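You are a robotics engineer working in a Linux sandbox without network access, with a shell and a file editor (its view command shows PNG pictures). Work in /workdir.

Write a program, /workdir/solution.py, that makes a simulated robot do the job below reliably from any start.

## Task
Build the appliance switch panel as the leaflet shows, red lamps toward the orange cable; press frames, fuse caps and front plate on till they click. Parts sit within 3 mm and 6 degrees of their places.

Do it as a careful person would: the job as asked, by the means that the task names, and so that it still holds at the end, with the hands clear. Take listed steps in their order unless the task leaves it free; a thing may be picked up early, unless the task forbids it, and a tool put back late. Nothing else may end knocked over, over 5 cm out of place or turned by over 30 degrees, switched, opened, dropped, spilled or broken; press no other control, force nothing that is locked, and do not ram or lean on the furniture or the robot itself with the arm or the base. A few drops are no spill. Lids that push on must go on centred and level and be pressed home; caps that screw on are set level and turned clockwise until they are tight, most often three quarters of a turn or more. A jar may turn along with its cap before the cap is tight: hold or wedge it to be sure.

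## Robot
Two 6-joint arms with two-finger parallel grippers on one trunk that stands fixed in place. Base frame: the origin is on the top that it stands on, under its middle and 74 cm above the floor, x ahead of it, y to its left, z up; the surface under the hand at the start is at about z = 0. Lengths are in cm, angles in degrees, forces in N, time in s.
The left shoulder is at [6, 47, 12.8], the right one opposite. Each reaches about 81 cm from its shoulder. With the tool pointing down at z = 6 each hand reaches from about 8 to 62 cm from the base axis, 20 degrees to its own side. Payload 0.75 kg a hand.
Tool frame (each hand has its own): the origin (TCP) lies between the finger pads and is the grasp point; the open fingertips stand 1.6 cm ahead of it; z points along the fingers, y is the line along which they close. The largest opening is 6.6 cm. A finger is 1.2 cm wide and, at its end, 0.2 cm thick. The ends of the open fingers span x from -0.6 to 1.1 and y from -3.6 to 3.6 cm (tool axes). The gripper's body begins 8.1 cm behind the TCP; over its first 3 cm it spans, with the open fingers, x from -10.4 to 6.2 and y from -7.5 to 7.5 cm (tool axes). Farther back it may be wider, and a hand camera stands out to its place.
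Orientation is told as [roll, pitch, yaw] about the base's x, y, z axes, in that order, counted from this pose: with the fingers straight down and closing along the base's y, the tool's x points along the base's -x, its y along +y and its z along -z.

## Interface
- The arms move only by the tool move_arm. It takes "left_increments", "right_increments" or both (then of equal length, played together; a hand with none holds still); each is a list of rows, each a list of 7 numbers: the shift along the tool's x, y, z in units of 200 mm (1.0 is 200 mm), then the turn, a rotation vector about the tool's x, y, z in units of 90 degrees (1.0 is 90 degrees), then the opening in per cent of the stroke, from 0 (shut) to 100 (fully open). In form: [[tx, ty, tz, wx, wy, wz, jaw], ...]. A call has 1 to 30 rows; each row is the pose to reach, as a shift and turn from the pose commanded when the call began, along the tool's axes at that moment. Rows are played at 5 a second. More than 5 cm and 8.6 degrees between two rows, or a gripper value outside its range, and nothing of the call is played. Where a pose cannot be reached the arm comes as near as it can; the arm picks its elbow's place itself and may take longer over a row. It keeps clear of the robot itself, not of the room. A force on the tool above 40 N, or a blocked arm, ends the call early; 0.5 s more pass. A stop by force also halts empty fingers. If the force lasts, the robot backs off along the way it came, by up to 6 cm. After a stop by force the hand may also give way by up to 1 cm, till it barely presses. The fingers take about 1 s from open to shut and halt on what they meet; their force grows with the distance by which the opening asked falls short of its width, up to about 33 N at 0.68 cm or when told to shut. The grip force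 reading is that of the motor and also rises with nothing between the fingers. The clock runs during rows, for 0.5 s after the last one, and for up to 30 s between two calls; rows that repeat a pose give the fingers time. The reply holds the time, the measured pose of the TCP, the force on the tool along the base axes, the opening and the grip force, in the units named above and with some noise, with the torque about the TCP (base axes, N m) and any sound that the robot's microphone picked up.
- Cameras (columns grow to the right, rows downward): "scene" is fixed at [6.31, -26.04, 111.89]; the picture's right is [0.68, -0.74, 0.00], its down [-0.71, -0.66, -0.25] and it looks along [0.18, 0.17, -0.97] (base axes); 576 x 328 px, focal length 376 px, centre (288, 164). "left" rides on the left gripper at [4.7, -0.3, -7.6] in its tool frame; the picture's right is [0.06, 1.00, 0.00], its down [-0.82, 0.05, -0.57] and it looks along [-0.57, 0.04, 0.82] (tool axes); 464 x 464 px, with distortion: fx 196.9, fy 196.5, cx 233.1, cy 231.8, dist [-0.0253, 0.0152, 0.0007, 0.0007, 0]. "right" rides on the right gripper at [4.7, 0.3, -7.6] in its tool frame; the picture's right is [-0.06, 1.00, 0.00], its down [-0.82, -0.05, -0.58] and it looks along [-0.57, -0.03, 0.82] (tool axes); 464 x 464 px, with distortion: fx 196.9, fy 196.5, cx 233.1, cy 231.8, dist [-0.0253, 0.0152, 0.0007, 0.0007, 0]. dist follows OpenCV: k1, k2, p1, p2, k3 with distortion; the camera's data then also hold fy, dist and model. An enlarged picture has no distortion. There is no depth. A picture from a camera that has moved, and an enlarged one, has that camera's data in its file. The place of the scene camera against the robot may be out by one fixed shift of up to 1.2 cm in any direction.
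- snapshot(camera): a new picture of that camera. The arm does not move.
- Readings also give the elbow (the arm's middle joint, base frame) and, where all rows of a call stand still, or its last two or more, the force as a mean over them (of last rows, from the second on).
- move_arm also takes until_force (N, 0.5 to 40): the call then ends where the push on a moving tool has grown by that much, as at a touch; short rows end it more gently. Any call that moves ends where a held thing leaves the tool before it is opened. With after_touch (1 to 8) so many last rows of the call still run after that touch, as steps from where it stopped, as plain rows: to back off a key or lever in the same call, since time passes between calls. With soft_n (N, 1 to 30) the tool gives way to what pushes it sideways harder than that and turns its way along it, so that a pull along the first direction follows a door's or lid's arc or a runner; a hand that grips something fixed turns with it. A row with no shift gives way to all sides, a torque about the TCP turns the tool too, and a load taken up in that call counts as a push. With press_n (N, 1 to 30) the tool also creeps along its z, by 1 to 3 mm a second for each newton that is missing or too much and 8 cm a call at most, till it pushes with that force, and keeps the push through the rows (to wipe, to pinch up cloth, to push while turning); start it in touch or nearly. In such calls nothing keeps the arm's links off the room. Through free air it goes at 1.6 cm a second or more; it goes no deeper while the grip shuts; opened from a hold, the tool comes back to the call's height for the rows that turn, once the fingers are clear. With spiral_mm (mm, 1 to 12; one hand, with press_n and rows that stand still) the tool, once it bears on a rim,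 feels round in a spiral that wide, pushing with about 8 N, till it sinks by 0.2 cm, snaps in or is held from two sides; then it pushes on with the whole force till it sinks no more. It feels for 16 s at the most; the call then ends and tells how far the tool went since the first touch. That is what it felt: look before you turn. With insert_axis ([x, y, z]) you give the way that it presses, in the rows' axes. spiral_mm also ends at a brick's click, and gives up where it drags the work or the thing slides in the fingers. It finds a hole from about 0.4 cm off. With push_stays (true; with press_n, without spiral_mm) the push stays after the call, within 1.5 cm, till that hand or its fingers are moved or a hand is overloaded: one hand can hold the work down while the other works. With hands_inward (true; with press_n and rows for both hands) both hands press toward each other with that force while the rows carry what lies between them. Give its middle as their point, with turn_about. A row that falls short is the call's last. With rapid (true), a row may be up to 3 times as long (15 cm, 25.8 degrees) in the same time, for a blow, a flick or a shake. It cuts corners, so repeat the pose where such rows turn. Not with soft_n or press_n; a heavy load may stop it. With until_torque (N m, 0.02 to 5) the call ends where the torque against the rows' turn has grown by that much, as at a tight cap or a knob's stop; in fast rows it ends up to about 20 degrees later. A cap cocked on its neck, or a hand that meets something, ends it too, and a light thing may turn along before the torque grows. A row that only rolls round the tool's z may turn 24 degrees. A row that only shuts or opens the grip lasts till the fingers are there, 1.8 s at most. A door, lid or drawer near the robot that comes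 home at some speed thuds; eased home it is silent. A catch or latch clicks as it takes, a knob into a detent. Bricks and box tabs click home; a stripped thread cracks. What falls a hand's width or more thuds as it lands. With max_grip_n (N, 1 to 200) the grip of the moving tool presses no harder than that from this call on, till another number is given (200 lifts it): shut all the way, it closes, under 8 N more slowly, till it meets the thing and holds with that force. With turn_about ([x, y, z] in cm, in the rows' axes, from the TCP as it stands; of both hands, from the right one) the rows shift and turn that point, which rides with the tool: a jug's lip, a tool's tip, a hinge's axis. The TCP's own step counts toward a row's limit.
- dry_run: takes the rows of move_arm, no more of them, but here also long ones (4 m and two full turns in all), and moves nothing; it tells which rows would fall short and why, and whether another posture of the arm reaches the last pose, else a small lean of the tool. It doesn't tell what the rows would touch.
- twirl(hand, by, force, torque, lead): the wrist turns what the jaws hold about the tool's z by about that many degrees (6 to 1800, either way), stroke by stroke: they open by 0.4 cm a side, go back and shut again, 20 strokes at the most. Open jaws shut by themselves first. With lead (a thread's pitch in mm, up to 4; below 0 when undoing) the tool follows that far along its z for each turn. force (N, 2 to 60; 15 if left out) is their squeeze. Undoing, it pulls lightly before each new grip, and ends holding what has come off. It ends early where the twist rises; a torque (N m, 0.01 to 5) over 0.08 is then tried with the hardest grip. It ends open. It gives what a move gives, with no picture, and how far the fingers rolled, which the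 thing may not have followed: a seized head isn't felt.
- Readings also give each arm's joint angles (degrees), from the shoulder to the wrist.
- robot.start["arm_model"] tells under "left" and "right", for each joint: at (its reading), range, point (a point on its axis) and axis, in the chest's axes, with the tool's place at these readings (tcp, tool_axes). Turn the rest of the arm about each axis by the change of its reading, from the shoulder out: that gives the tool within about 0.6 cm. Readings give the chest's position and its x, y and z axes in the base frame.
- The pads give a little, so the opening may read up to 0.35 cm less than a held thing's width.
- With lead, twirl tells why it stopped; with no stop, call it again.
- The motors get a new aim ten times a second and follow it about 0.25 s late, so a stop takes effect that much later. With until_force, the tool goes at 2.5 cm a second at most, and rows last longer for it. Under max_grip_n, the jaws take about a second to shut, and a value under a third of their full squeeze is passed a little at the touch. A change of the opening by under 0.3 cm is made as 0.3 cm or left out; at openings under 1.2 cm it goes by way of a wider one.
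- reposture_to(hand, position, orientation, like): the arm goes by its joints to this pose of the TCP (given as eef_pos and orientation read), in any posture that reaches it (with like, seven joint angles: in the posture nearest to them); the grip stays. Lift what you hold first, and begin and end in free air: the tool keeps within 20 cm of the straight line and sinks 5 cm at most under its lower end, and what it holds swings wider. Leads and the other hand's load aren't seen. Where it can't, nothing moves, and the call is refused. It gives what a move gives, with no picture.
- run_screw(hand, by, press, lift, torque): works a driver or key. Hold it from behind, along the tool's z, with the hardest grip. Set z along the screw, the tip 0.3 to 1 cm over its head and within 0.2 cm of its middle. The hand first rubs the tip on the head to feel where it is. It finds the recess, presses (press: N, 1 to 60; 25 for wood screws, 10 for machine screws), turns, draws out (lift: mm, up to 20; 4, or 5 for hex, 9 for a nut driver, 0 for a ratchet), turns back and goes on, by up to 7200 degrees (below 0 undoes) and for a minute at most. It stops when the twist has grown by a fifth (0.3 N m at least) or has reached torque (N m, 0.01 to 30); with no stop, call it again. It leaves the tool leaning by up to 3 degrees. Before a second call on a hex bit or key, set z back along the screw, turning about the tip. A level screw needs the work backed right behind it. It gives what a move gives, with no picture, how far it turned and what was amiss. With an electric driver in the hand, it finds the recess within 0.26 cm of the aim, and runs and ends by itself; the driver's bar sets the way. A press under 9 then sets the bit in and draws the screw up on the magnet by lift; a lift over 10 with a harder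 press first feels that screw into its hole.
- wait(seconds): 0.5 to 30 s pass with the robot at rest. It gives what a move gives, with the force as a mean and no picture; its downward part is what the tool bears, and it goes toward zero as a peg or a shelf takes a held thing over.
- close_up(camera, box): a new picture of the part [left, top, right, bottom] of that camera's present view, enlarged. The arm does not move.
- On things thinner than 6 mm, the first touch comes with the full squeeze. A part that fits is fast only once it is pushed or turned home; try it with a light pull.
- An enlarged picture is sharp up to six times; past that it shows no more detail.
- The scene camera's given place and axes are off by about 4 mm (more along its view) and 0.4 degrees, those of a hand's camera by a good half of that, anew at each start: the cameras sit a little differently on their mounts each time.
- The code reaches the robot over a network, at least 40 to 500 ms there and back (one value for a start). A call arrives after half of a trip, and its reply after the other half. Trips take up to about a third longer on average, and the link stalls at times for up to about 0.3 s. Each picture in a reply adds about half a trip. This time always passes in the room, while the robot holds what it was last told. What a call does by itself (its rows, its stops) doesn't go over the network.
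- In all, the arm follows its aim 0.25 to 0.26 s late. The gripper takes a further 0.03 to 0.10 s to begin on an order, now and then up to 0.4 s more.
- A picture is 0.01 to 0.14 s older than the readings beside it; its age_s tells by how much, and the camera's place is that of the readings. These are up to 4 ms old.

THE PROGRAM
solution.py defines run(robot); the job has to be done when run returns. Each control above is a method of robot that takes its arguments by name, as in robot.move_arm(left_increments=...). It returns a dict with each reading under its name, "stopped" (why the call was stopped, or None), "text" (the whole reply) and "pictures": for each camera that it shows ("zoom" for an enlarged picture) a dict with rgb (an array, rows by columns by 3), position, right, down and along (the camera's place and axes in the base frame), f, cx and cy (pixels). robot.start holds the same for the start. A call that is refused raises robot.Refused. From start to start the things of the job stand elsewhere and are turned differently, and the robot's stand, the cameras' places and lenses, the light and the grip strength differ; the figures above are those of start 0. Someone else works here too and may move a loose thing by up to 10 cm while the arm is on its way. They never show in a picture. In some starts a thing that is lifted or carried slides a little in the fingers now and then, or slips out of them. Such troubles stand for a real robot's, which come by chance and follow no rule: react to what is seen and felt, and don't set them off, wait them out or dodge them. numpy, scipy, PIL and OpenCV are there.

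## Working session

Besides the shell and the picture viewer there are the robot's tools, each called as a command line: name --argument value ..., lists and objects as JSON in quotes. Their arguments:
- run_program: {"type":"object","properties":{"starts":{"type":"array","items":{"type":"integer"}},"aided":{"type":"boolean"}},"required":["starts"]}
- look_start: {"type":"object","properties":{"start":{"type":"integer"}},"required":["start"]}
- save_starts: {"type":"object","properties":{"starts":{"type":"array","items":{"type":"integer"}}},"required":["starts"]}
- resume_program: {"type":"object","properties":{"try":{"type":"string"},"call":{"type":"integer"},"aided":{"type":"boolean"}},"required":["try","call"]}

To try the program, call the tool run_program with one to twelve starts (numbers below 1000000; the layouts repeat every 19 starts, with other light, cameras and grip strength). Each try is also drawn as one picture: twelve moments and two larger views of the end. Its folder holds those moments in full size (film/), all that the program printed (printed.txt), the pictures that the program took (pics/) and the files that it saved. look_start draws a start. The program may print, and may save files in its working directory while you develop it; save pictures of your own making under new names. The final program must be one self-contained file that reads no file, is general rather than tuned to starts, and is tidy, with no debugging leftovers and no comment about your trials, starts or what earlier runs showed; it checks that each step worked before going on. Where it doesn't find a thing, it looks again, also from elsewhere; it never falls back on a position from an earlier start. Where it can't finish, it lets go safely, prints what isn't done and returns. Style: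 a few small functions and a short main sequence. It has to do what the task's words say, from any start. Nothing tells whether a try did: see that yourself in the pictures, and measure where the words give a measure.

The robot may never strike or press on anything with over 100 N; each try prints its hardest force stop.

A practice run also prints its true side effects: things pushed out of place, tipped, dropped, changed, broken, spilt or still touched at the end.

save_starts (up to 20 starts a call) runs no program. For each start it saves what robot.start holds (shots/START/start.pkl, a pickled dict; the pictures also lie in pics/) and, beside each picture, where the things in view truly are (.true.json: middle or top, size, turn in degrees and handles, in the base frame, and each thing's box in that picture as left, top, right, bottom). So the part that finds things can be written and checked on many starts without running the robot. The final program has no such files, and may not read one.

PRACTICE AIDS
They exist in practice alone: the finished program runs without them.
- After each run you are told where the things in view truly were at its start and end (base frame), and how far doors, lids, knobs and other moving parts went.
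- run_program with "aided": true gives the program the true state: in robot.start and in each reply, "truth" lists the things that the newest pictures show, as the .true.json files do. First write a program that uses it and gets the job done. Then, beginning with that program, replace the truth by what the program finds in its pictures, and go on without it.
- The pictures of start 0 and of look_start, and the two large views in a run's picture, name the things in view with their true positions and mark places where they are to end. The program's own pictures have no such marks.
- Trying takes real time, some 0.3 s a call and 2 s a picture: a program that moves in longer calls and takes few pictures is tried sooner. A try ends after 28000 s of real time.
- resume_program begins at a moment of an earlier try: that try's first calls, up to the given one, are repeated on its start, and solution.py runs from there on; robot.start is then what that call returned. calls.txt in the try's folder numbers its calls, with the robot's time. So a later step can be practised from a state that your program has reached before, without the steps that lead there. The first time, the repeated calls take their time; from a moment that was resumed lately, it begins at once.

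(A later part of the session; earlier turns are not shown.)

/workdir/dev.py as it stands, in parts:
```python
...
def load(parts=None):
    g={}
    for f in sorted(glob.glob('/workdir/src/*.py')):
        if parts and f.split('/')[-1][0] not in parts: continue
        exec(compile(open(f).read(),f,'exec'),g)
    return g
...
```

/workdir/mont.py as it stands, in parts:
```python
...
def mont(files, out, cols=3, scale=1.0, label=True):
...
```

```bash
cd /workdir; cat src/c_vision.py src/d_arm.py
```

```text
# ---------------------------------------------------------------- fitting shapes to pictures

class Picture:
    """An undistorted picture and the pose of its camera."""

    def __init__(self, shot, pose):
        self.rgb = shot["rgb"].astype(np.float32) / 255
        self.f, self.centre, self.pose = shot["f"], np.array([shot["cx"], shot["cy"]]), pose
        self.size = np.array(self.rgb.shape[1::-1])
        self.soft = {}

    def project(self, points):
        seen = apply(inv(self.pose), points)
        return self.f * seen[..., :2] / np.maximum(seen[..., 2:], 0.1) + self.centre

    def rays(self, pixels):
        pixels = np.asarray(pixels, float)
        flat = np.concatenate([(pixels - self.centre) / self.f, np.ones(pixels.shape[:-1] + (1,))], -1)
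        return flat @ self.pose[:3, :3].T

    def on_level(self, pixels, z):
        rays = self.rays(pixels)
        return self.pose[:3, 3] + rays * ((z - self.pose[2, 3]) / rays[..., 2:])

    def holds(self, pixels, margin=0):
        return np.all((pixels >= margin) & (pixels <= self.size - margin), -1)

    def colours(self, pixels, blur=0.8):
        if blur not in self.soft:
            self.soft[blur] = cv2.GaussianBlur(self.rgb, (0, 0), blur)
        at = (np.asarray(pixels) - 0.5).astype(np.float32)
        flat = at.reshape(-1, at.shape[-2] if at.ndim > 2 else 1, 2)
        got = cv2.remap(self.soft[blur], flat[..., 0], flat[..., 1], cv2.INTER_LINEAR, borderMode=cv2.BORDER_REPLICATE)
        return got.reshape(at.shape[:-1] + (3,))


def cast(scene, eye, rays):
    """Follows rays into (solid, pose) pairs: depth, number of the solid (-1: none) and face normal."""
    depth, which, normal = np.full(len(rays), 1e4), np.full(len(rays), -1), np.zeros((len(rays), 3))
    unit = rays / norm(rays, axis=1)[:, None]
    for number, (solid, pose) in enumerate(scene):
        corners = apply(pose, solid.points) - eye
        middle = corners.mean(0)
        near = np.flatnonzero(middle @ middle - (unit @ middle) ** 2 <= ((corners - middle) ** 2).sum(1).max())
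        facing = solid.planes[:, :3] @ pose[:3, :3].T
        slope = rays[near] @ facing.T
        reach = -(facing @ (eye - pose[:3, 3]) + solid.planes[:, 3]) / np.where(slope == 0, 1e-9, slope)
        entry = np.where(slope < 0, reach, -1e9)
        enter, leave = entry.max(1), np.where(slope >= 0, reach, 1e9).min(1)
        hit = (enter < leave) & (enter > 0) & (enter < depth[near])
        depth[near[hit]], which[near[hit]], normal[near[hit]] = enter[hit], number, facing[entry[hit].argmax(1)]
    return depth, which, normal


def placed(shape, pose):
    return [(solid, pose) for solid in shape]


def outline(picture, shape, pose, others=(), step=5.0):
    """Points on the edges of a shape that the picture shows, their tangents, and which side is brighter."""
    edges = np.concatenate([solid.edges for solid in shape])
    ends = picture.project(apply(pose, edges))
    lengths = np.minimum(norm(ends[:, 1] - ends[:, 0], axis=1), 1500)
    marks = np.arange(step / 2, lengths.sum(), step)
    on = np.searchsorted(np.cumsum(lengths), marks)
    share = (np.cumsum(lengths)[on] - marks) / lengths[on]
    tangents = edges[on, 1] - edges[on, 0]
    points = edges[on, 0] + tangents * share[:, None]
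    tangents = tangents / norm(tangents, axis=1)[:, None]
    inside = picture.holds(picture.project(apply(pose, points)), 5)
    points, tangents = points[inside], tangents[inside]
    pixels, across = edge_pixels(picture, pose, points, tangents)
    scene = placed(shape, pose) + list(others)
    offsets = np.array([0, -1.2, 1.2, -5, 5])[:, None, None] * across
    depth, which, normal = (a.reshape(5, len(points), *a.shape[1:]) for a in
                            cast(scene, picture.pose[:3, 3], picture.rays(pixels + offsets).reshape(-1, 3)))
    own = apply(inv(picture.pose) @ pose, points)[:, 2]
    hidden = (depth[0] < own - 0.06) | ((which[3:] >= len(shape)) & (depth[3:] < own - 0.5)).any(0)
    paints = [solid.paint for solid, _ in scene] + ["any"]
    kind = np.array([paints.index(p) for p in paints])[which]
    crease = (normal[1] * normal[2]).sum(1) < 0.85
    border = (kind[1] != kind[2]) | (np.abs(depth[1] - depth[2]) > 0.35)
    mine = ((which[1:3] >= 0) & (which[1:3] < len(shape))).any(0)
    shade = np.array([SHADES[p] for p in paints])[which]
    shade = shade * np.where((which >= 0) & (normal[..., 2] < 0.6), 0.6, 1)[..., None] ** [1, 0.3]
    side = np.where(shade[2, :, 0] > 0.8 * shade[1, :, 1], 1, np.where(shade[1, :, 0] > 0.8 * shade[2, :, 1], -1, 0))
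    side = np.where(kind[1] == kind[2], 0, side)
    weight = np.where(kind[1] == kind[2], np.where(shade[1, :, 1] < 0.3, 0.0, 0.4), 1.0)
    keep = ~hidden & mine & (crease | border) & (weight > 0)
    return points[keep], tangents[keep], side[keep], weight[keep]


def edge_pixels(picture, pose, points, tangents):
    pixels = picture.project(apply(pose, points))
    along = picture.project(apply(pose, points + 0.01 * tangents)) - pixels
    along /= norm(along, axis=-1)[..., None] + 1e-12
    return pixels, along[..., ::-1] * [1, -1]


def contrast(picture, pixels, across, side, offsets, blur):
    """How much of an edge of the expected kind lies at each offset from each point."""
    along = across[:, None, ::-1] * [1, -1]
    line = pixels[:, None] + offsets[None, :, None] * across[:, None]
    change = sum(picture.colours(line + k * along + blur * across[:, None], blur) -
                 picture.colours(line + k * along - blur * across[:, None], blur) for k in (-1.5, 1.5)) / 2
    light = change.mean(-1)
    tint = norm(change - light[..., None], axis=-1)
    return np.where(side[:, None] * light < -0.005, 0.3 * tint, np.hypot(light, 1.2 * tint))


def slide(picture, pose, edges, reach):
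    """The shift across the line of sight, up to reach cm, that lays the most edges on edges."""
    points, tangents, side, weight = edges
    pixels, across = edge_pixels(picture, pose, points, tangents)
    distance = np.median(apply(inv(picture.pose) @ pose, points)[:, 2])
    span = reach * picture.f / distance
    step = max(1.0, round(span / 20))
    count = int(1.5 * span / step) + 2
    seen = contrast(picture, pixels, across, side, np.arange(-count, count + 1) * step, 0.8 * step)
    seen = weight[:, None] * seen / (seen + 0.08)
    steps = np.arange(-int(span / step), int(span / step) + 1)
    moves = np.stack(np.meshgrid(steps, steps), -1).reshape(-1, 2)
    votes = np.take_along_axis(seen, np.rint(across @ moves.T).astype(int) + count, 1).sum(0)
    best = moves[np.argmax(votes * (1 - 0.05 * (moves ** 2).sum(1) / max(1, steps[-1]) ** 2))] * step
    return shift(*picture.pose[:3, :2] @ best * distance / picture.f) @ pose


def matches(picture, pose, edges, window):
    """For each edge point: its pixel, its normal, the offset of the edge that is seen, and a weight."""
    points, tangents, side, weight = edges
    pixels, across = edge_pixels(picture, pose, points, tangents)
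    step = max(0.5, window / 10)
    offsets = np.arange(-np.ceil(window / step) - 1, np.ceil(window / step) + 2) * step
    seen = contrast(picture, pixels, across, side, offsets, 0.8 if window < 6 else 1.2)
    before, at, after = seen[:, :-2], seen[:, 1:-1], seen[:, 2:]
    peaks = np.where((at >= before) & (at > after), at * np.exp(-(offsets[1:-1] / window) ** 2), 0)
    best = peaks.argmax(1)[:, None]
    before, at, after, peak = (np.take_along_axis(a, best, 1)[:, 0] for a in (before, at, after, peaks))
    found = offsets[best[:, 0] + 1] + step * 0.5 * (after - before) / np.maximum(2 * at - before - after, 1e-6)
    return pixels, across, found, weight * (peak > 0.008) * at ** 2 / (at ** 2 + 0.04 ** 2)


class Fit:
    """The pose of a shape refined on its edges in some pictures.

    spread is how far the guess may be out along and about the shape's own axes, reach how far to search.
    The result has the pose, the share of the edges that were seen, and the doubt that is left in each axis."""

    def __init__(self, pictures, shape, guess, others=(), spread=(1, 1, 1, 5, 5, 5), reach=0.0, step=5.0):
        self.pose, self.share, self.count, self.doubt = guess, 0.0, 0, np.array(spread, float)
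        prior = np.diag(1 / np.square(self.doubt))
        for rounds, windows in enumerate(((9, 7, 5, 4), (3, 2.5, 2, 2))):
            views = [(p, outline(p, shape, self.pose, others, step)) for p in pictures]
            views = [view for view in views if len(view[1][0]) >= 8]
            if not views:
                return
            if reach and not rounds:
                self.pose = slide(views[0][0], self.pose, views[0][1], reach)
            for window in windows:
                self.improve(views, window, guess, prior)

    def improve(self, views, window, guess, prior):
        slopes, gaps, weights, wanted = [], [], [], 0
        for picture, edges in views:
            pixels, across, found, weight = matches(picture, self.pose, edges, window)
            moved = np.array([picture.project(apply(self.pose @ nudge, edges[0])) for nudge in NUDGES])
            slopes.append(((moved - pixels) * across).sum(-1).T / 1e-3)
            gaps.append(found)
            weights.append(weight)
            wanted += edges[3].sum()
        slopes, gaps, weights = np.concatenate(slopes), np.concatenate(gaps), np.concatenate(weights)
        change, off = np.zeros(6), untwist(inv(guess) @ self.pose)
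        for scale in (0.8, 0.5, 0.35, 0.35):
            trust = weights / (1 + ((gaps - slopes @ change) / (scale * window)) ** 2) ** 2
            pull = slopes.T * trust / (0.6 * window) ** 2
            change = np.linalg.solve(pull @ slopes + prior, pull @ gaps - prior @ off)
        self.pose = self.pose @ twist(change)
        self.share = weights[np.abs(gaps - slopes @ change) < 1.3].sum() / wanted
        self.count, self.doubt = len(gaps), np.sqrt(np.diag(inv(pull @ slopes + prior)))


NUDGES = [twist(v) for v in np.eye(6) * 1e-3]
# ---------------------------------------------------------------- the arms

LINKS = [shift(*link) for link in ((0, 0, 0), (0, 0, 0), (6, 0, 30), (0, 0, 30), (0, 0, 0), (0, 0, 0))]
AXES = np.eye(3)[[2, 1, 1, 2, 1, 2]]
TOOL = 19.97
RANGES = np.array([(-170, 170), (-100, 67), (36, 172), (-120, 120), (18, 121), (-167, 167)])
FRICTION = np.array([.15, .75, .5, .08, .12, .1])
WIGGLE = np.array([0, -.4, 0, 0, 0, 0])
GAIN = 0.6
STROKE, FOCAL, CENTRE = 6.6, 197, 232


class Hand:
    """One arm. Its joints are kept as the motors read them; with the offsets they give the true pose."""

    def __init__(self, robot, name):
        self.robot, self.name, self.side = robot, name, 1 if name == "left" else -1
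        self.shoulder = np.add(robot.start["chest position"], (6, 47 * self.side, 0))
        self.offsets = np.zeros(6)
        self.mount = shift(4.7, -0.3 * self.side, -7.6) @ turn(y=-35) @ turn(z=90 - 3.45 * self.side)
        self.read(robot.start)
        self.lens = apply(inv(self.forward(self.joints)), robot.start["pictures"][name]["position"])
        self.aim, self.jaw = self.joints.copy(), self.opening
        self.bias, self.way = np.array([0, 0, -.3, 0, 0, 0]), np.zeros(6)

    def forward(self, joints):
        pose = shift(*self.shoulder)
        for link, axis, degrees in zip(LINKS, AXES, joints):
            pose = pose @ link @ turn(*axis * degrees)
        return pose @ shift(z=TOOL)

    def inverse(self, pose):
        x, y, z = wrist = pose[:3, 3] - TOOL * pose[:3, 2] - self.shoulder
        upper, fore, reach = np.hypot(6, 30), 30, norm(wrist)
        bend = np.arccos(np.clip((reach ** 2 - upper ** 2 - fore ** 2) / (2 * upper * fore), -1, 1))
        rise = np.arctan2(np.hypot(x, y), z) - np.arctan2(fore * np.sin(bend), upper + fore * np.cos(bend))
        arm = np.degrees([np.arctan2(y, x), rise - np.arctan2(6, 30), bend + np.arctan2(6, 30)])
        rest = (inv(turn(z=arm[0]) @ turn(y=arm[1] + arm[2])) @ pose)[:3, :3]
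        return np.r_[arm, np.degrees([np.arctan2(rest[1, 2], rest[0, 2]), np.arccos(min(rest[2, 2], 1)),
                                      np.arctan2(rest[2, 1], -rest[2, 0])])]

    def joints_for(self, pose):
        return self.inverse(pose) - self.offsets

    def room(self, pose):
        """How many degrees the joint nearest to its limit has left at this pose."""
        joints = self.joints_for(pose)
        return min((joints - RANGES[:, 0]).min(), (RANGES[:, 1] - joints).min())

    def pose_at(self, joints):
        return self.forward(joints + self.offsets)

    @property
    def pose(self):
        return self.pose_at(self.joints)

    def read(self, reply):
        pose = shift(*reply[self.name + "_eef_pos"])
        pose[:3, :3] = Rotation.from_euler("xyz", reply[self.name + "_orientation"], degrees=True).as_matrix()
        self.joints, self.opening = self.inverse(pose @ DOWN), reply[self.name + "_opening"]
        return reply

    def longest_row(self, rows):
        """The longest step between rows of joint angles, as a share of what a row may be."""
        poses = [self.forward(row) for row in rows]
        steps = np.array([untwist(inv(a) @ b) for a, b in zip(poses, poses[1:])])
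        return max(norm(steps[:, :3], axis=1).max() / 4.6, norm(steps[:, 3:], axis=1).max() / 8,
                   np.abs(rows[1] - rows[0]).max() / 8)

    def send(self, aims, **options):
        """Plays a list of aims for the joints, cut into rows and calls of lawful size."""
        rows = [self.aim]
        for aim in aims:
            start, count = rows[-1], 1
            while (excess := self.longest_row(np.linspace(start, aim, count + 1))) > 1:
                count = int(count * excess) + 1
            rows += list(np.linspace(start, aim, count + 1)[1:])
        for first in range(1, len(rows), 22):
            part, back = rows[first:first + 22], inv(self.forward(self.aim))
            steps = [[*untwist(back @ self.forward(q)) / [20, 20, 20, 90, 90, 90], 100 * min(self.jaw / STROKE, 1)]
                     for q in part]
            reply = self.read(self.robot.move_arm(**{self.name + "_increments": np.round(steps, 6).tolist()}, **options))
            self.aim = part[-1]
            if reply["stopped"] or "press_n" in options:
                self.aim, self.way = self.joints + self.bias, np.zeros(6)
                break
        return reply

    def follow(self, path, **options):
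        """Moves the joints along a path; each aim leads its joint by what friction holds back."""
        last, way, lead, aims, moved = self.joints, self.way, self.aim - self.joints, [], np.zeros(6, bool)
        for joints in path:
            moves = np.abs(joints - last) > 0.02
            way = np.where(moves, np.sign(joints - last), way)
            lead = np.where(moves, self.bias + FRICTION * way, lead)
            aims.append(joints + lead)
            last, moved = joints, moved | moves
        reply = self.send(aims[:-1] + [aims[-1] + WIGGLE, aims[-1], aims[-1]], **options)
        if not reply["stopped"]:
            self.bias += GAIN * moved * (self.aim - self.joints - self.bias - FRICTION * way)
            self.way = way
        return reply

    def line(self, pose, start=None):
        """Joint angles along the straight way to a pose."""
        start = self.pose if start is None else start
        step = untwist(inv(start) @ pose)
        count = int(max(norm(step[:3]) / 2.5, norm(step[3:]) / 6)) + 1
        return [self.joints_for(start @ twist(step * (k + 1) / count)) for k in range(count)]

    def trim(self, pose, point, free):
        """The joint angles that bring a point of the tool to where the pose has it, moving only some joints."""
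        def miss(joints):
            there = self.pose_at(joints)
            return np.r_[apply(there, point) - apply(pose, point), untwist(there @ inv(pose))[3:] * [.02, .02, .06]]
        joints = self.joints.copy()
        for _ in range(2):
            slopes = np.array([(miss(joints + 0.01 * np.eye(6)[k]) - miss(joints)) / 0.01 for k in free]).T
            joints[free] -= np.linalg.solve(slopes.T @ slopes + 1e-5 * np.eye(len(free)), slopes.T @ miss(joints))
        return joints

    def viewpoint(self, point, distance, yaw=0.0, lean=0.0):
        """A pose from which the camera has a point clear of the fingers, leaning over as far as the reach needs."""
        x, y, _ = np.subtract(point, self.shoulder)
        for lean in np.arange(lean, 60, 4):
            tool = turn(*np.array([y, -x, 0]) * lean / np.hypot(x, y)) @ turn(z=yaw) @ DOWN @ turn(y=5)
            pose = shift(*point) @ tool @ turn(y=-5) @ shift(z=-distance) @ turn(y=5) @ shift(*-self.mount[:3, 3])
            if self.room(pose) > 0:
                return pose

    def look(self, point, radius):
        """An enlarged picture of what lies within a radius of a point."""
        x, y, z = apply(inv(self.pose @ self.mount), point)
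        half = np.clip(FOCAL * radius * norm([x, y, z]) / z ** 2, 39, 230)
        middle = np.clip(CENTRE + FOCAL * np.array([x, y]) / z, half, 464 - half)
        box = np.rint(np.r_[middle - half, middle + half]).astype(int).tolist()
        shot = self.robot.close_up(camera=self.name, box=box)["pictures"]["zoom"]
        crept = shot["position"] - apply(self.forward(self.joints), self.lens)
        return Picture(shot, shift(*crept) @ self.pose @ self.mount)
```

```bash
cd /workdir; cat dev.py fake.py solution.py; cat /tmp/cal2.py; cat dims.py mont.py
```

```text
import sys, glob, json, pickle, time
import cv2, numpy as np
np.set_printoptions(precision=2,suppress=True,linewidth=200)
def load(parts=None):
    g={}
    for f in sorted(glob.glob('/workdir/src/*.py')):
        if parts and f.split('/')[-1][0] not in parts: continue
        exec(compile(open(f).read(),f,'exec'),g)
    return g
def shot(path):
    j=json.load(open(path[:-4]+'.json')); j['rgb']=cv2.imread(path)[:,:,::-1].copy()
    return j
def campose(j):
    M=np.eye(4); R=np.array([j['right'],j['down'],j['along']]).T
    u,_,vt=np.linalg.svd(R); M[:3,:3]=u@vt; M[:3,3]=j['position']; return M
def draw(g,pic,items,others=(),scale=1,step=5):
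    im=np.ascontiguousarray((pic.rgb[:,:,::-1]*255).astype(np.uint8))
    if scale!=1: im=cv2.resize(im,None,fx=scale,fy=scale,interpolation=cv2.INTER_CUBIC)
    for shape,pose in items:
        e=g['outline'](pic,shape,pose,others,step)
        if not len(e[0]): continue
        px,ac,found,w=g['matches'](pic,pose,e,2)
        for p,f,ww in zip(px,found,w):
            c=(0,255,0) if abs(f)<1.3 and ww>0.1 else (0,0,255)
            cv2.circle(im,tuple(np.rint((p*scale-0.5)*16).astype(int).tolist()),16,c,-1,cv2.LINE_AA,4)
    return im
"""dev: a kinematic stand-in for the robot, to catch slips of the pen before a real try"""
import pickle, numpy as np
from scipy.spatial.transform import Rotation as Rot
R0=np.diag([-1.,1,-1])
class Fake:
    class Refused(Exception): pass
    def __init__(s,st=2):
        s.start=pickle.load(open(f'/workdir/shots/{st}/start.pkl','rb')); s.P={}; s.op={}; s.t=0
        for n in('left','right'):
            M=np.eye(4); M[:3,:3]=Rot.from_euler('xyz',s.start[n+'_orientation'],degrees=True).as_matrix()@R0; M[:3,3]=s.start[n+'_eef_pos']; s.P[n]=M; s.op[n]=6.6
    def reply(s):
        r=dict(stopped=None,text='',time=s.t)
        for n,M in s.P.items():
            r[n+'_eef_pos']=list(M[:3,3]); r[n+'_orientation']=list(Rot.from_matrix(M[:3,:3]@R0).as_euler('xyz',degrees=True)); r[n+'_opening']=s.op[n]
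            r[n+'_contact_force']=r[n+'_mean force']=[0,0,0]; r[n+'_grasp_force']=0
        return r
    def move_arm(s,**k):
        for n in s.P:
            rows=k.get(n+'_increments')
            if not rows: continue
            assert len(rows)<=30; last=np.eye(4)
            for r in rows:
                D=np.eye(4); D[:3,3]=np.array(r[:3])*20; D[:3,:3]=Rot.from_rotvec(np.array(r[3:6])*np.pi/2).as_matrix(); E=np.linalg.inv(last)@D; last=D
                assert np.linalg.norm(E[:3,3])<5 and np.degrees(Rot.from_matrix(E[:3,:3]).magnitude())<8.6 and 0<=r[6]<=100
            s.P[n]=s.P[n]@D; s.op[n]=r[6]*.066; s.t+=len(rows)*.2+.5
        return s.reply()
    def wait(s,seconds): return s.reply()
    def close_up(s,camera,box):
        assert 0<=box[0]<box[2]<=464 and 0<=box[1]<box[3]<=464,box
        sg=1 if camera=='left' else -1
        return dict(pictures=dict(zoom=dict(rgb=np.zeros((464,464,3),np.uint8),f=400,cx=232,cy=232,position=(s.P[camera]@[4.7,-.3*sg,-7.6,1])[:3])))
import sys; sys.path.insert(0,'/workdir')
import os; os.environ['OMP_NUM_THREADS']='1'
from dev import *
g=load('abcd'); globals().update(g); cv2.setNumThreads(1)
YB=[-9,1,1,1,6,6,6,1,1,1,-9,-9,1,1,1,6,1,-9,-9]
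def run(robot):
    st=int(os.path.basename(os.getcwd()).split('start')[1].split('_')[0]); yb=YB[st%19]
    log=[]
    H={n:Hand(robot,n) for n in('left','right')}
    def park(h): h.follow([h.joints_for(shift(28,42*h.side,25)@DOWN)])
    def snap(h,tag,P,X,r):
        h.follow([h.joints_for(P)]); p=h.look(X,r)
        log.append(dict(tag=tag,hand=h.name,joints=h.joints,opening=h.opening,rgb=(p.rgb*255+.5).astype(np.uint8),f=p.f,cx=p.centre[0],cy=p.centre[1],X=X,pose=p.pose))
    for h in H.values(): park(h)
    for h in H.values():
        for x,y in((39,39),(19,39),(19,13),(39,13)):
            X=(x,y*h.side,2); snap(h,'tile',h.viewpoint(X,38),X,16.5)
            if (x,y)==(19,13): X=apply(h.pose,[0,0,0]); snap(h,'fingers',h.pose,X,5)
        if h.name=='left': X=(33,0,5); snap(h,'wide',h.viewpoint(X,38),X,22)
        X=(33.5,yb,6.6)
        for yaw,lean in((0,0),(-90,20),(0,30),(90,10)):
            snap(h,'box',h.viewpoint(X,25,yaw,lean),X,10.5)
        if h.name=='right' :
            P=shift(36,yb*.5-6,24)@turn(y=-62)@DOWN
            snap(h,'leaflet',P,(62.5,yb,13.3),18)
        park(h)
    pickle.dump((robot.start['chest position'],robot.start.get('truth'),log),open('log.pkl','wb'))
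import sys; sys.path.insert(0,'/workdir')
from dev import *
import rb
from scipy.optimize import least_squares
g=load('abc'); globals().update(g)
D=pickle.load(open('/tmp/cal1.pkl','rb'))
def frames(hand,j):
    s=rb.SIDE[hand]; F=shift(6,47*s,12.8); out=[]
    for link,ax,a in zip([(0,0,0),(0,0,0),(6,0,30),(0,0,30),(0,0,0),(0,0,0)],[2,1,1,2,1,2],j):
        F=F@shift(*link)@turn(*np.eye(3)[ax]*a); out.append((F,ax))
    return out,F@shift(z=19.97)
def fk(hand,j): return frames(hand,j)[1]
def ikj(hand,M):
    q,d=rb.ik(hand,M); return np.array([-rb.SIDE[hand]*q[0],q[1],q[3],q[4],q[5],q[6]])
def grav(hand,j):
    fr,tool=frames(hand,j)
    ms=[(1,apply(fr[1][0],[3,0,15]),1.0),(2,apply(fr[2][0],[0,0,15]),0.8),(4,apply(fr[4][0],[0,0,3]),0.4),(5,apply(tool,[0,0,-10]),0.6)]
    return np.array([sum(m*np.cross(p-F[:3,3],[0,0,-1])@F[:3,ax] for i,p,m in ms if i>=k) for k,(F,ax) in enumerate(fr)])
if __name__=='__main__':
  for (st,hand),rec in D.items():
    rec=[r for r in rec if r['share']>.6]
    J=[ikj(hand,r['tool']) for r in rec]; G=[grav(hand,j) for j in J]; G=G/np.array([1,60,25,6,6,1])
    m0=rec[0]['m0']
    def res(x,mode):
        o=[]
        for r,j,gq in zip(rec,J,G):
            d=x[:6].copy()
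            if mode>=2: d+=x[18:24]*gq
            T=fk(hand,j+d)
            P=twist(x[12:18])@T@twist(x[6:12])
            e=untwist(inv(P)@r['Ct']@inv(m0)); e[:3]=P[:3,:3]@e[:3]; e[3:]=P[:3,:3]@e[3:]
            o.append(e*[1,1,1,.25,.25,.25])
        pr=np.r_[np.ones(6)*3,[.3]*3,[.3]*3,[.05]*3,[.05]*3,[3]*6]
        return np.r_[np.ravel(o),.1*x/pr]
    for mode in(0,1,2):
        x=np.zeros(24)
        if mode: x=least_squares(res,x,args=(mode,),loss='soft_l1',f_scale=.2).x
        e=res(x,mode)[:-24].reshape(-1,6)/[1,1,1,.25,.25,.25]
        print(st,hand,mode,'rms',np.sqrt((e**2).mean(0)),('dq',x[:6],'mount',x[6:12],'g',x[18:]) if mode else e.mean(0))
"""dev: fit model dimensions on pictures with known rough poses"""
import sys; sys.path.insert(0,'/workdir')
from dev import *
from mont import mont
g=load('abc'); globals().update(g)
def solve(name,make,d,items,fixed=(),wins=(12,9,6,4,3,3,2,2,2),show=8):
    pics=[i[0] for i in items]; poses=[i[1] for i in items]; oth=[i[2] if len(i)>2 else () for i in items]
    keys=[k for k in d if k not in fixed]
    for it,win in enumerate(wins):
        sh=make(d); A=[];b=[];W=[]
        shs=[make({**d,k:d[k]+1e-3}) for k in keys]
        E0=np.concatenate([s.edges for s in sh]); Es=[np.concatenate([s.edges for s in x]) for x in shs]
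        for gi,(ps,P) in enumerate(zip(pics,poses)):
            for p in ps:
                e=outline(p,sh,P,oth[gi],5)
                if len(e[0])<5: continue
                px,ac,found,w=matches(p,P,e,win)
                v=E0[:,1]-E0[:,0]; t=np.clip(((e[0][:,None]-E0[None,:,0])*v).sum(-1)/(v*v).sum(-1),0,1)
                dist=norm(E0[None,:,0]+t[...,None]*v-e[0][:,None],axis=-1); j=dist.argmin(1); t=t[np.arange(len(j)),j][:,None]
                J=np.zeros((len(px),len(keys)+6*len(poses)))
                for k,E in enumerate(Es):
                    J[:,k]=((p.project(apply(P,E[j,0]*(1-t)+E[j,1]*t))-px)*ac).sum(1)/1e-3
                for k,nd in enumerate(NUDGES):
                    J[:,len(keys)+6*gi+k]=((p.project(apply(P@nd,e[0]))-px)*ac).sum(1)/1e-3
                A.append(J);b.append(found);W.append(w)
        A=np.concatenate(A);b=np.concatenate(b);W=np.concatenate(W); x=np.zeros(A.shape[1])
        reg=np.diag([300.]*len(keys)+[1.]*(6*len(poses)))
        for sc in(.8,.5,.4,.4):
            w=W/(1+((b-A@x)/(sc*win))**2)**2
            x=np.linalg.solve((A.T*w)@A+reg,(A.T*w)@b)
        for k,key in enumerate(keys): d[key]+=x[k]
        poses=[P@twist(x[len(keys)+6*i:len(keys)+6*i+6]) for i,P in enumerate(poses)]
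    print(name,{k:round(float(v),3) for k,v in d.items()},'rms',np.sqrt((w*b*b).sum()/w.sum()).round(2))
    mont([draw(g,p,[(make(d),P)],o) for ps,P,o in list(zip(pics,poses,oth))[:show] for p in ps][:show],f'/workdir/pics/fit.png',4,0.8)
    return poses
import sys, cv2, numpy as np
def mont(files, out, cols=3, scale=1.0, label=True):
    ims=[]
    for f in files:
        im=cv2.imread(f) if isinstance(f,str) else f
        im=cv2.resize(im,None,fx=scale,fy=scale,interpolation=cv2.INTER_CUBIC if scale>1 else cv2.INTER_AREA)
        if label and isinstance(f,str): cv2.putText(im,f.split('/')[-1][:-4],(3,14),cv2.FONT_HERSHEY_SIMPLEX,0.5,(0,255,255),1)
        ims.append(im)
    h=max(i.shape[0] for i in ims); w=max(i.shape[1] for i in ims)
    rows=(len(ims)+cols-1)//cols
    M=np.zeros((rows*h,cols*w,3),np.uint8)
    for k,i in enumerate(ims):
        r,c=divmod(k,cols); M[r*h:r*h+i.shape[0],c*w:c*w+i.shape[1]]=i
    cv2.imwrite(out,M)
if __name__=='__main__':
    mont(sys.argv[4:],sys.argv[1],int(sys.argv[2]),float(sys.argv[3]))
```

View /workdir/start0/pics/000_scene.png

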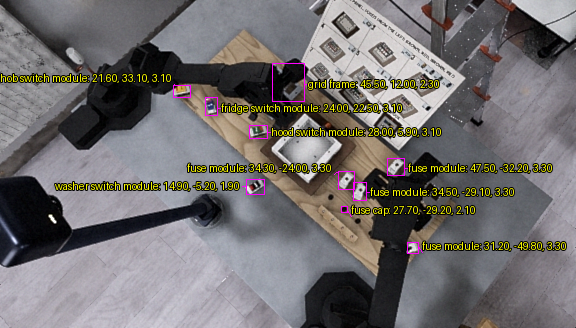

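```bash
cd /workdir; cat > /tmp/v1.py <<'E'
import sys; sys.path.insert(0,'/workdir')
from dev import *
from mont import mont
st=sys.argv[1]; tags=sys.argv[2].split(',')
_,_,log=pickle.load(open(f'/workdir/runs/017_start{st}/log.pkl','rb'))
mont([np.ascontiguousarray(l['rgb'][:,:,::-1]) for l in log if l['tag'] in tags],'/workdir/pics/m.png',int(sys.argv[3]),float(sys.argv[4]))
print([(l['tag'],l['hand'],round(l['f'])) for l in log])
E
python3 /tmp/v1.py 4 tile,wide 3 1.0; head -c 3000 truth_all.txt
```

```text
[('tile', 'left', 395), ('tile', 'left', 395), ('tile', 'left', 393), ('fingers', 'left', 402), ('tile', 'left', 393), ('wide', 'left', 300), ('box', 'left', 411), ('box', 'left', 416), ('box', 'left', 412), ('box', 'left', 407), ('tile', 'right', 393), ('tile', 'right', 396), ('tile', 'right', 388), ('fingers', 'right', 414), ('tile', 'right', 396), ('box', 'right', 412), ('box', 'right', 409), ('box', 'right', 400), ('box', 'right', 407), ('leaflet', 'right', 389)]
== start 0 [28.83, 0.5, 23.11] [29.37, -35.59, 27.05] [  6.31 -26.04 111.89] 375.5 196.9 196.9 [6.0, 47.0, -4.8] [0.0, 0.01, 12.8]
    cartridge fuse [23.0, -35.9, 2.5] [0.6, 0.6, 2.5] -90.0 0 [1.2, 3.7] 
    cartridge fuse [23.0, -32.3, 2.5] [0.6, 0.6, 2.5] -90.0 0 [1.2, 3.7] 
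    cartridge fuse [23.0, -28.7, 2.5] [0.6, 0.6, 2.5] -90.0 0 [1.2, 3.7] 
    cartridge fuse [23.0, -25.1, 2.5] [0.6, 0.6, 2.5] -90.0 0 [1.2, 3.7] 
    fridge switch module [24.0, 22.5, 3.1] [2.5, 5.0, 3.7] -33.0 0 [1.2, 4.9] 
    fuse cap [27.7, -29.2, 2.1] [1.6, 1.6, 1.7] -90.0 0 [1.2, 2.9] 
    fuse cap [27.7, -24.0, 2.1] [1.6, 1.6, 1.7] -90.0 0 [1.2, 2.9] 
    fuse module [31.2, -49.8, 3.3] [2.5, 5.0, 4.1] -121.0 0 [1.2, 5.3] 
    fuse module [34.3, -24.0, 3.3] [2.5, 5.0, 4.1] -86.0 0 [1.2, 5.3] 
    fuse module [34.5, -29.1, 3.3] [2.5, 5.0, 4.1] -72.0 0 [1.2, 5.3] 
    fuse module [47.5, -32.2, 3.3] [2.5, 5.0, 4.1] 90.0 0 [1.2, 5.3] 
    grid frame [36.7, 12.0, 2.3] [13.4, 5.7, 0.6] -90.0 0 [2.0, 2.6] 
    grid frame [45.5, 12.0, 2.3] [13.4, 5.7, 0.6] -90.0 0 [2.0, 2.6] 
    hob switch module [21.6, 33.1, 3.1] [2.5, 5.0, 3.7] 55.0 0 [1.2, 4.9] 
    hood switch module [28.0, 5.9, 3.1] [2.5, 5.0, 3.7] -122.0 0 [1.2, 4.9] 
    washer switch module [14.9, -5.2, 1.9] [2.5, 5.0, 3.7] 76.0 0 [0.0, 3.7] 
== start 1 [34.46, 7.41, 23.13] [39.68, -27.79, 23.27] [ -1.51  12.6  115.49] 448.5 196.9 196.9 [6.0, 47.0, -4.8] [0.02, 0.02, 12.81]
    cartridge fuse [23.0, -15.1, 2.5] [0.6, 0.6, 2.5] -90.0 0 [1.2, 3.7] 
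    fridge switch module [14.1, -5.8, 1.9] [2.5, 5.0, 3.7] 131.0 0 [0.0, 3.7] 
    front plate [45.5, -32.5, 3.9] [14.6, 14.6, 1.3] -90.0 0 [3.2, 4.5] 
    fuse cap [27.7, -29.6, 2.1] [1.6, 1.6, 1.7] -90.0 0 [1.2, 2.9] 
    fuse cap [27.7, -24.4, 2.1] [1.6, 1.6, 1.7] -90.0 0 [1.2, 2.9] 
    fuse cap [27.7, -19.2, 2.1] [1.6, 1.6, 1.7] -90.0 0 [1.2, 2.9] 
    fuse cap [27.7, -14.0, 2.1] [1.6, 1.6, 1.7] -90.0 0 [1.2, 2.9] 
    fuse module [33.5, -36.6, 3.3] [2.5, 5.0, 4.1] -65.0 0 [1.2, 5.3] 
    fuse module [33.6, -25.5, 3.3] [2.5, 5.0, 4.1] -49.0 0 [1.2, 5.3] 
    fuse module [34.3, -14.0, 3.3] [2.5, 5.0, 4.1] -86.0 0 [1.2, 5.3] 
    fuse module [44.0, -22.5, 3.3] [2.5, 5.0, 4.1] 93.0 0 [1.2, 5.3] 
    grid frame [36.7, 22.0, 2.3] [13.4, 5.7, 0.6] -90.0 0 [2.0, 2.6] 
    grid frame [45.5, 22.0, 2.3] [13.4, 5.7, 0.6] -90.0 0 [2.0, 2.6] 
    hood switch module [24.8, 28.1, 3.1] [2.5, 5.0, 3.7] -105.0 0 [1.2, 4.9] 
    switch box [34.5, 1.0, 4.3] [21.0, 21.0, 6.3] -90.0 0 [1.2, 7.5] 
    washer switch module [22.9, 17.2, 3.1] [2.5, 5.0, 3.7] -27.0 0 [1.2, 4.9] 
== start 2 [34.34, 7.98, 23.19] [31.63, -15.55, 23.23] [  4.76 -91.62  43.57] 450.6 196.9 196.9 [6.0, 47.0, -4.8] [-0.0, 0.01, 12.79]
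    cartridge fuse [23.0, -25.9, 2.5] [0.6, 0.6, 2.5] -90.0 0 [1.2, 3.7] 
    cartridge fuse [23.0, -22.3, 2.5] [0.6, 0.6, 2.5] -90.0 0 [1.2, 3.7] 
    cartridge fuse [23.0, -18.7, 2.5] [0.6, 0.6, 2.5] -90.0 0 [1.2, 3.7] 
    cartridge fuse [23.0, -15.1, 2.5] [0.6, 0.6, 2.5] -90.0 0 [1.2
```

View /workdir/pics/m.png

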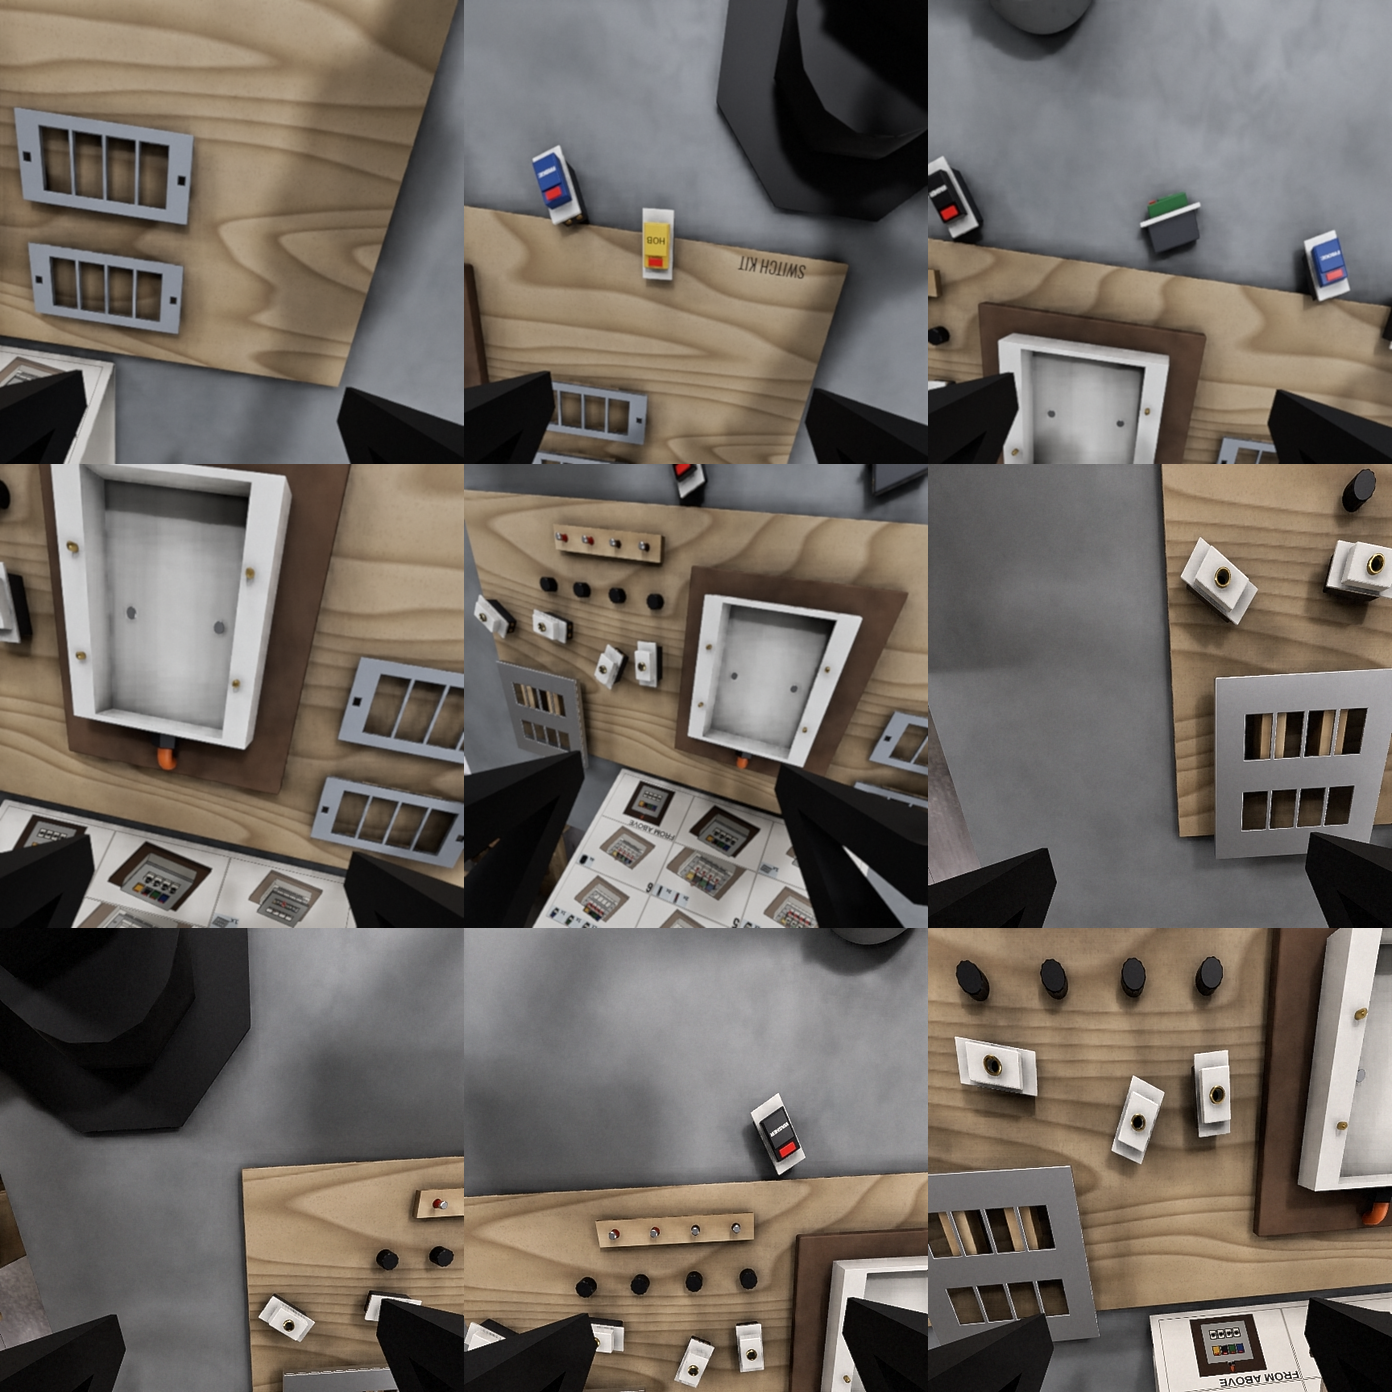

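```bash
cd /workdir; cat > /tmp/v2.py <<'E'
import sys; sys.path.insert(0,'/workdir')
from dev import *
from mont import mont
ims=[]
for st in (2,6,7,8,9,11,13,0):
    _,_,log=pickle.load(open(f'/workdir/runs/017_start{st}/log.pkl','rb'))
    ims+=[np.ascontiguousarray(l['rgb'][::-1,::-1,::-1][100:440]) for l in log if l['tag']=='leaflet']
mont(ims,'/workdir/pics/m.png',3,1.0)
E
python3 /tmp/v2.py
```

```text
(no output)
```

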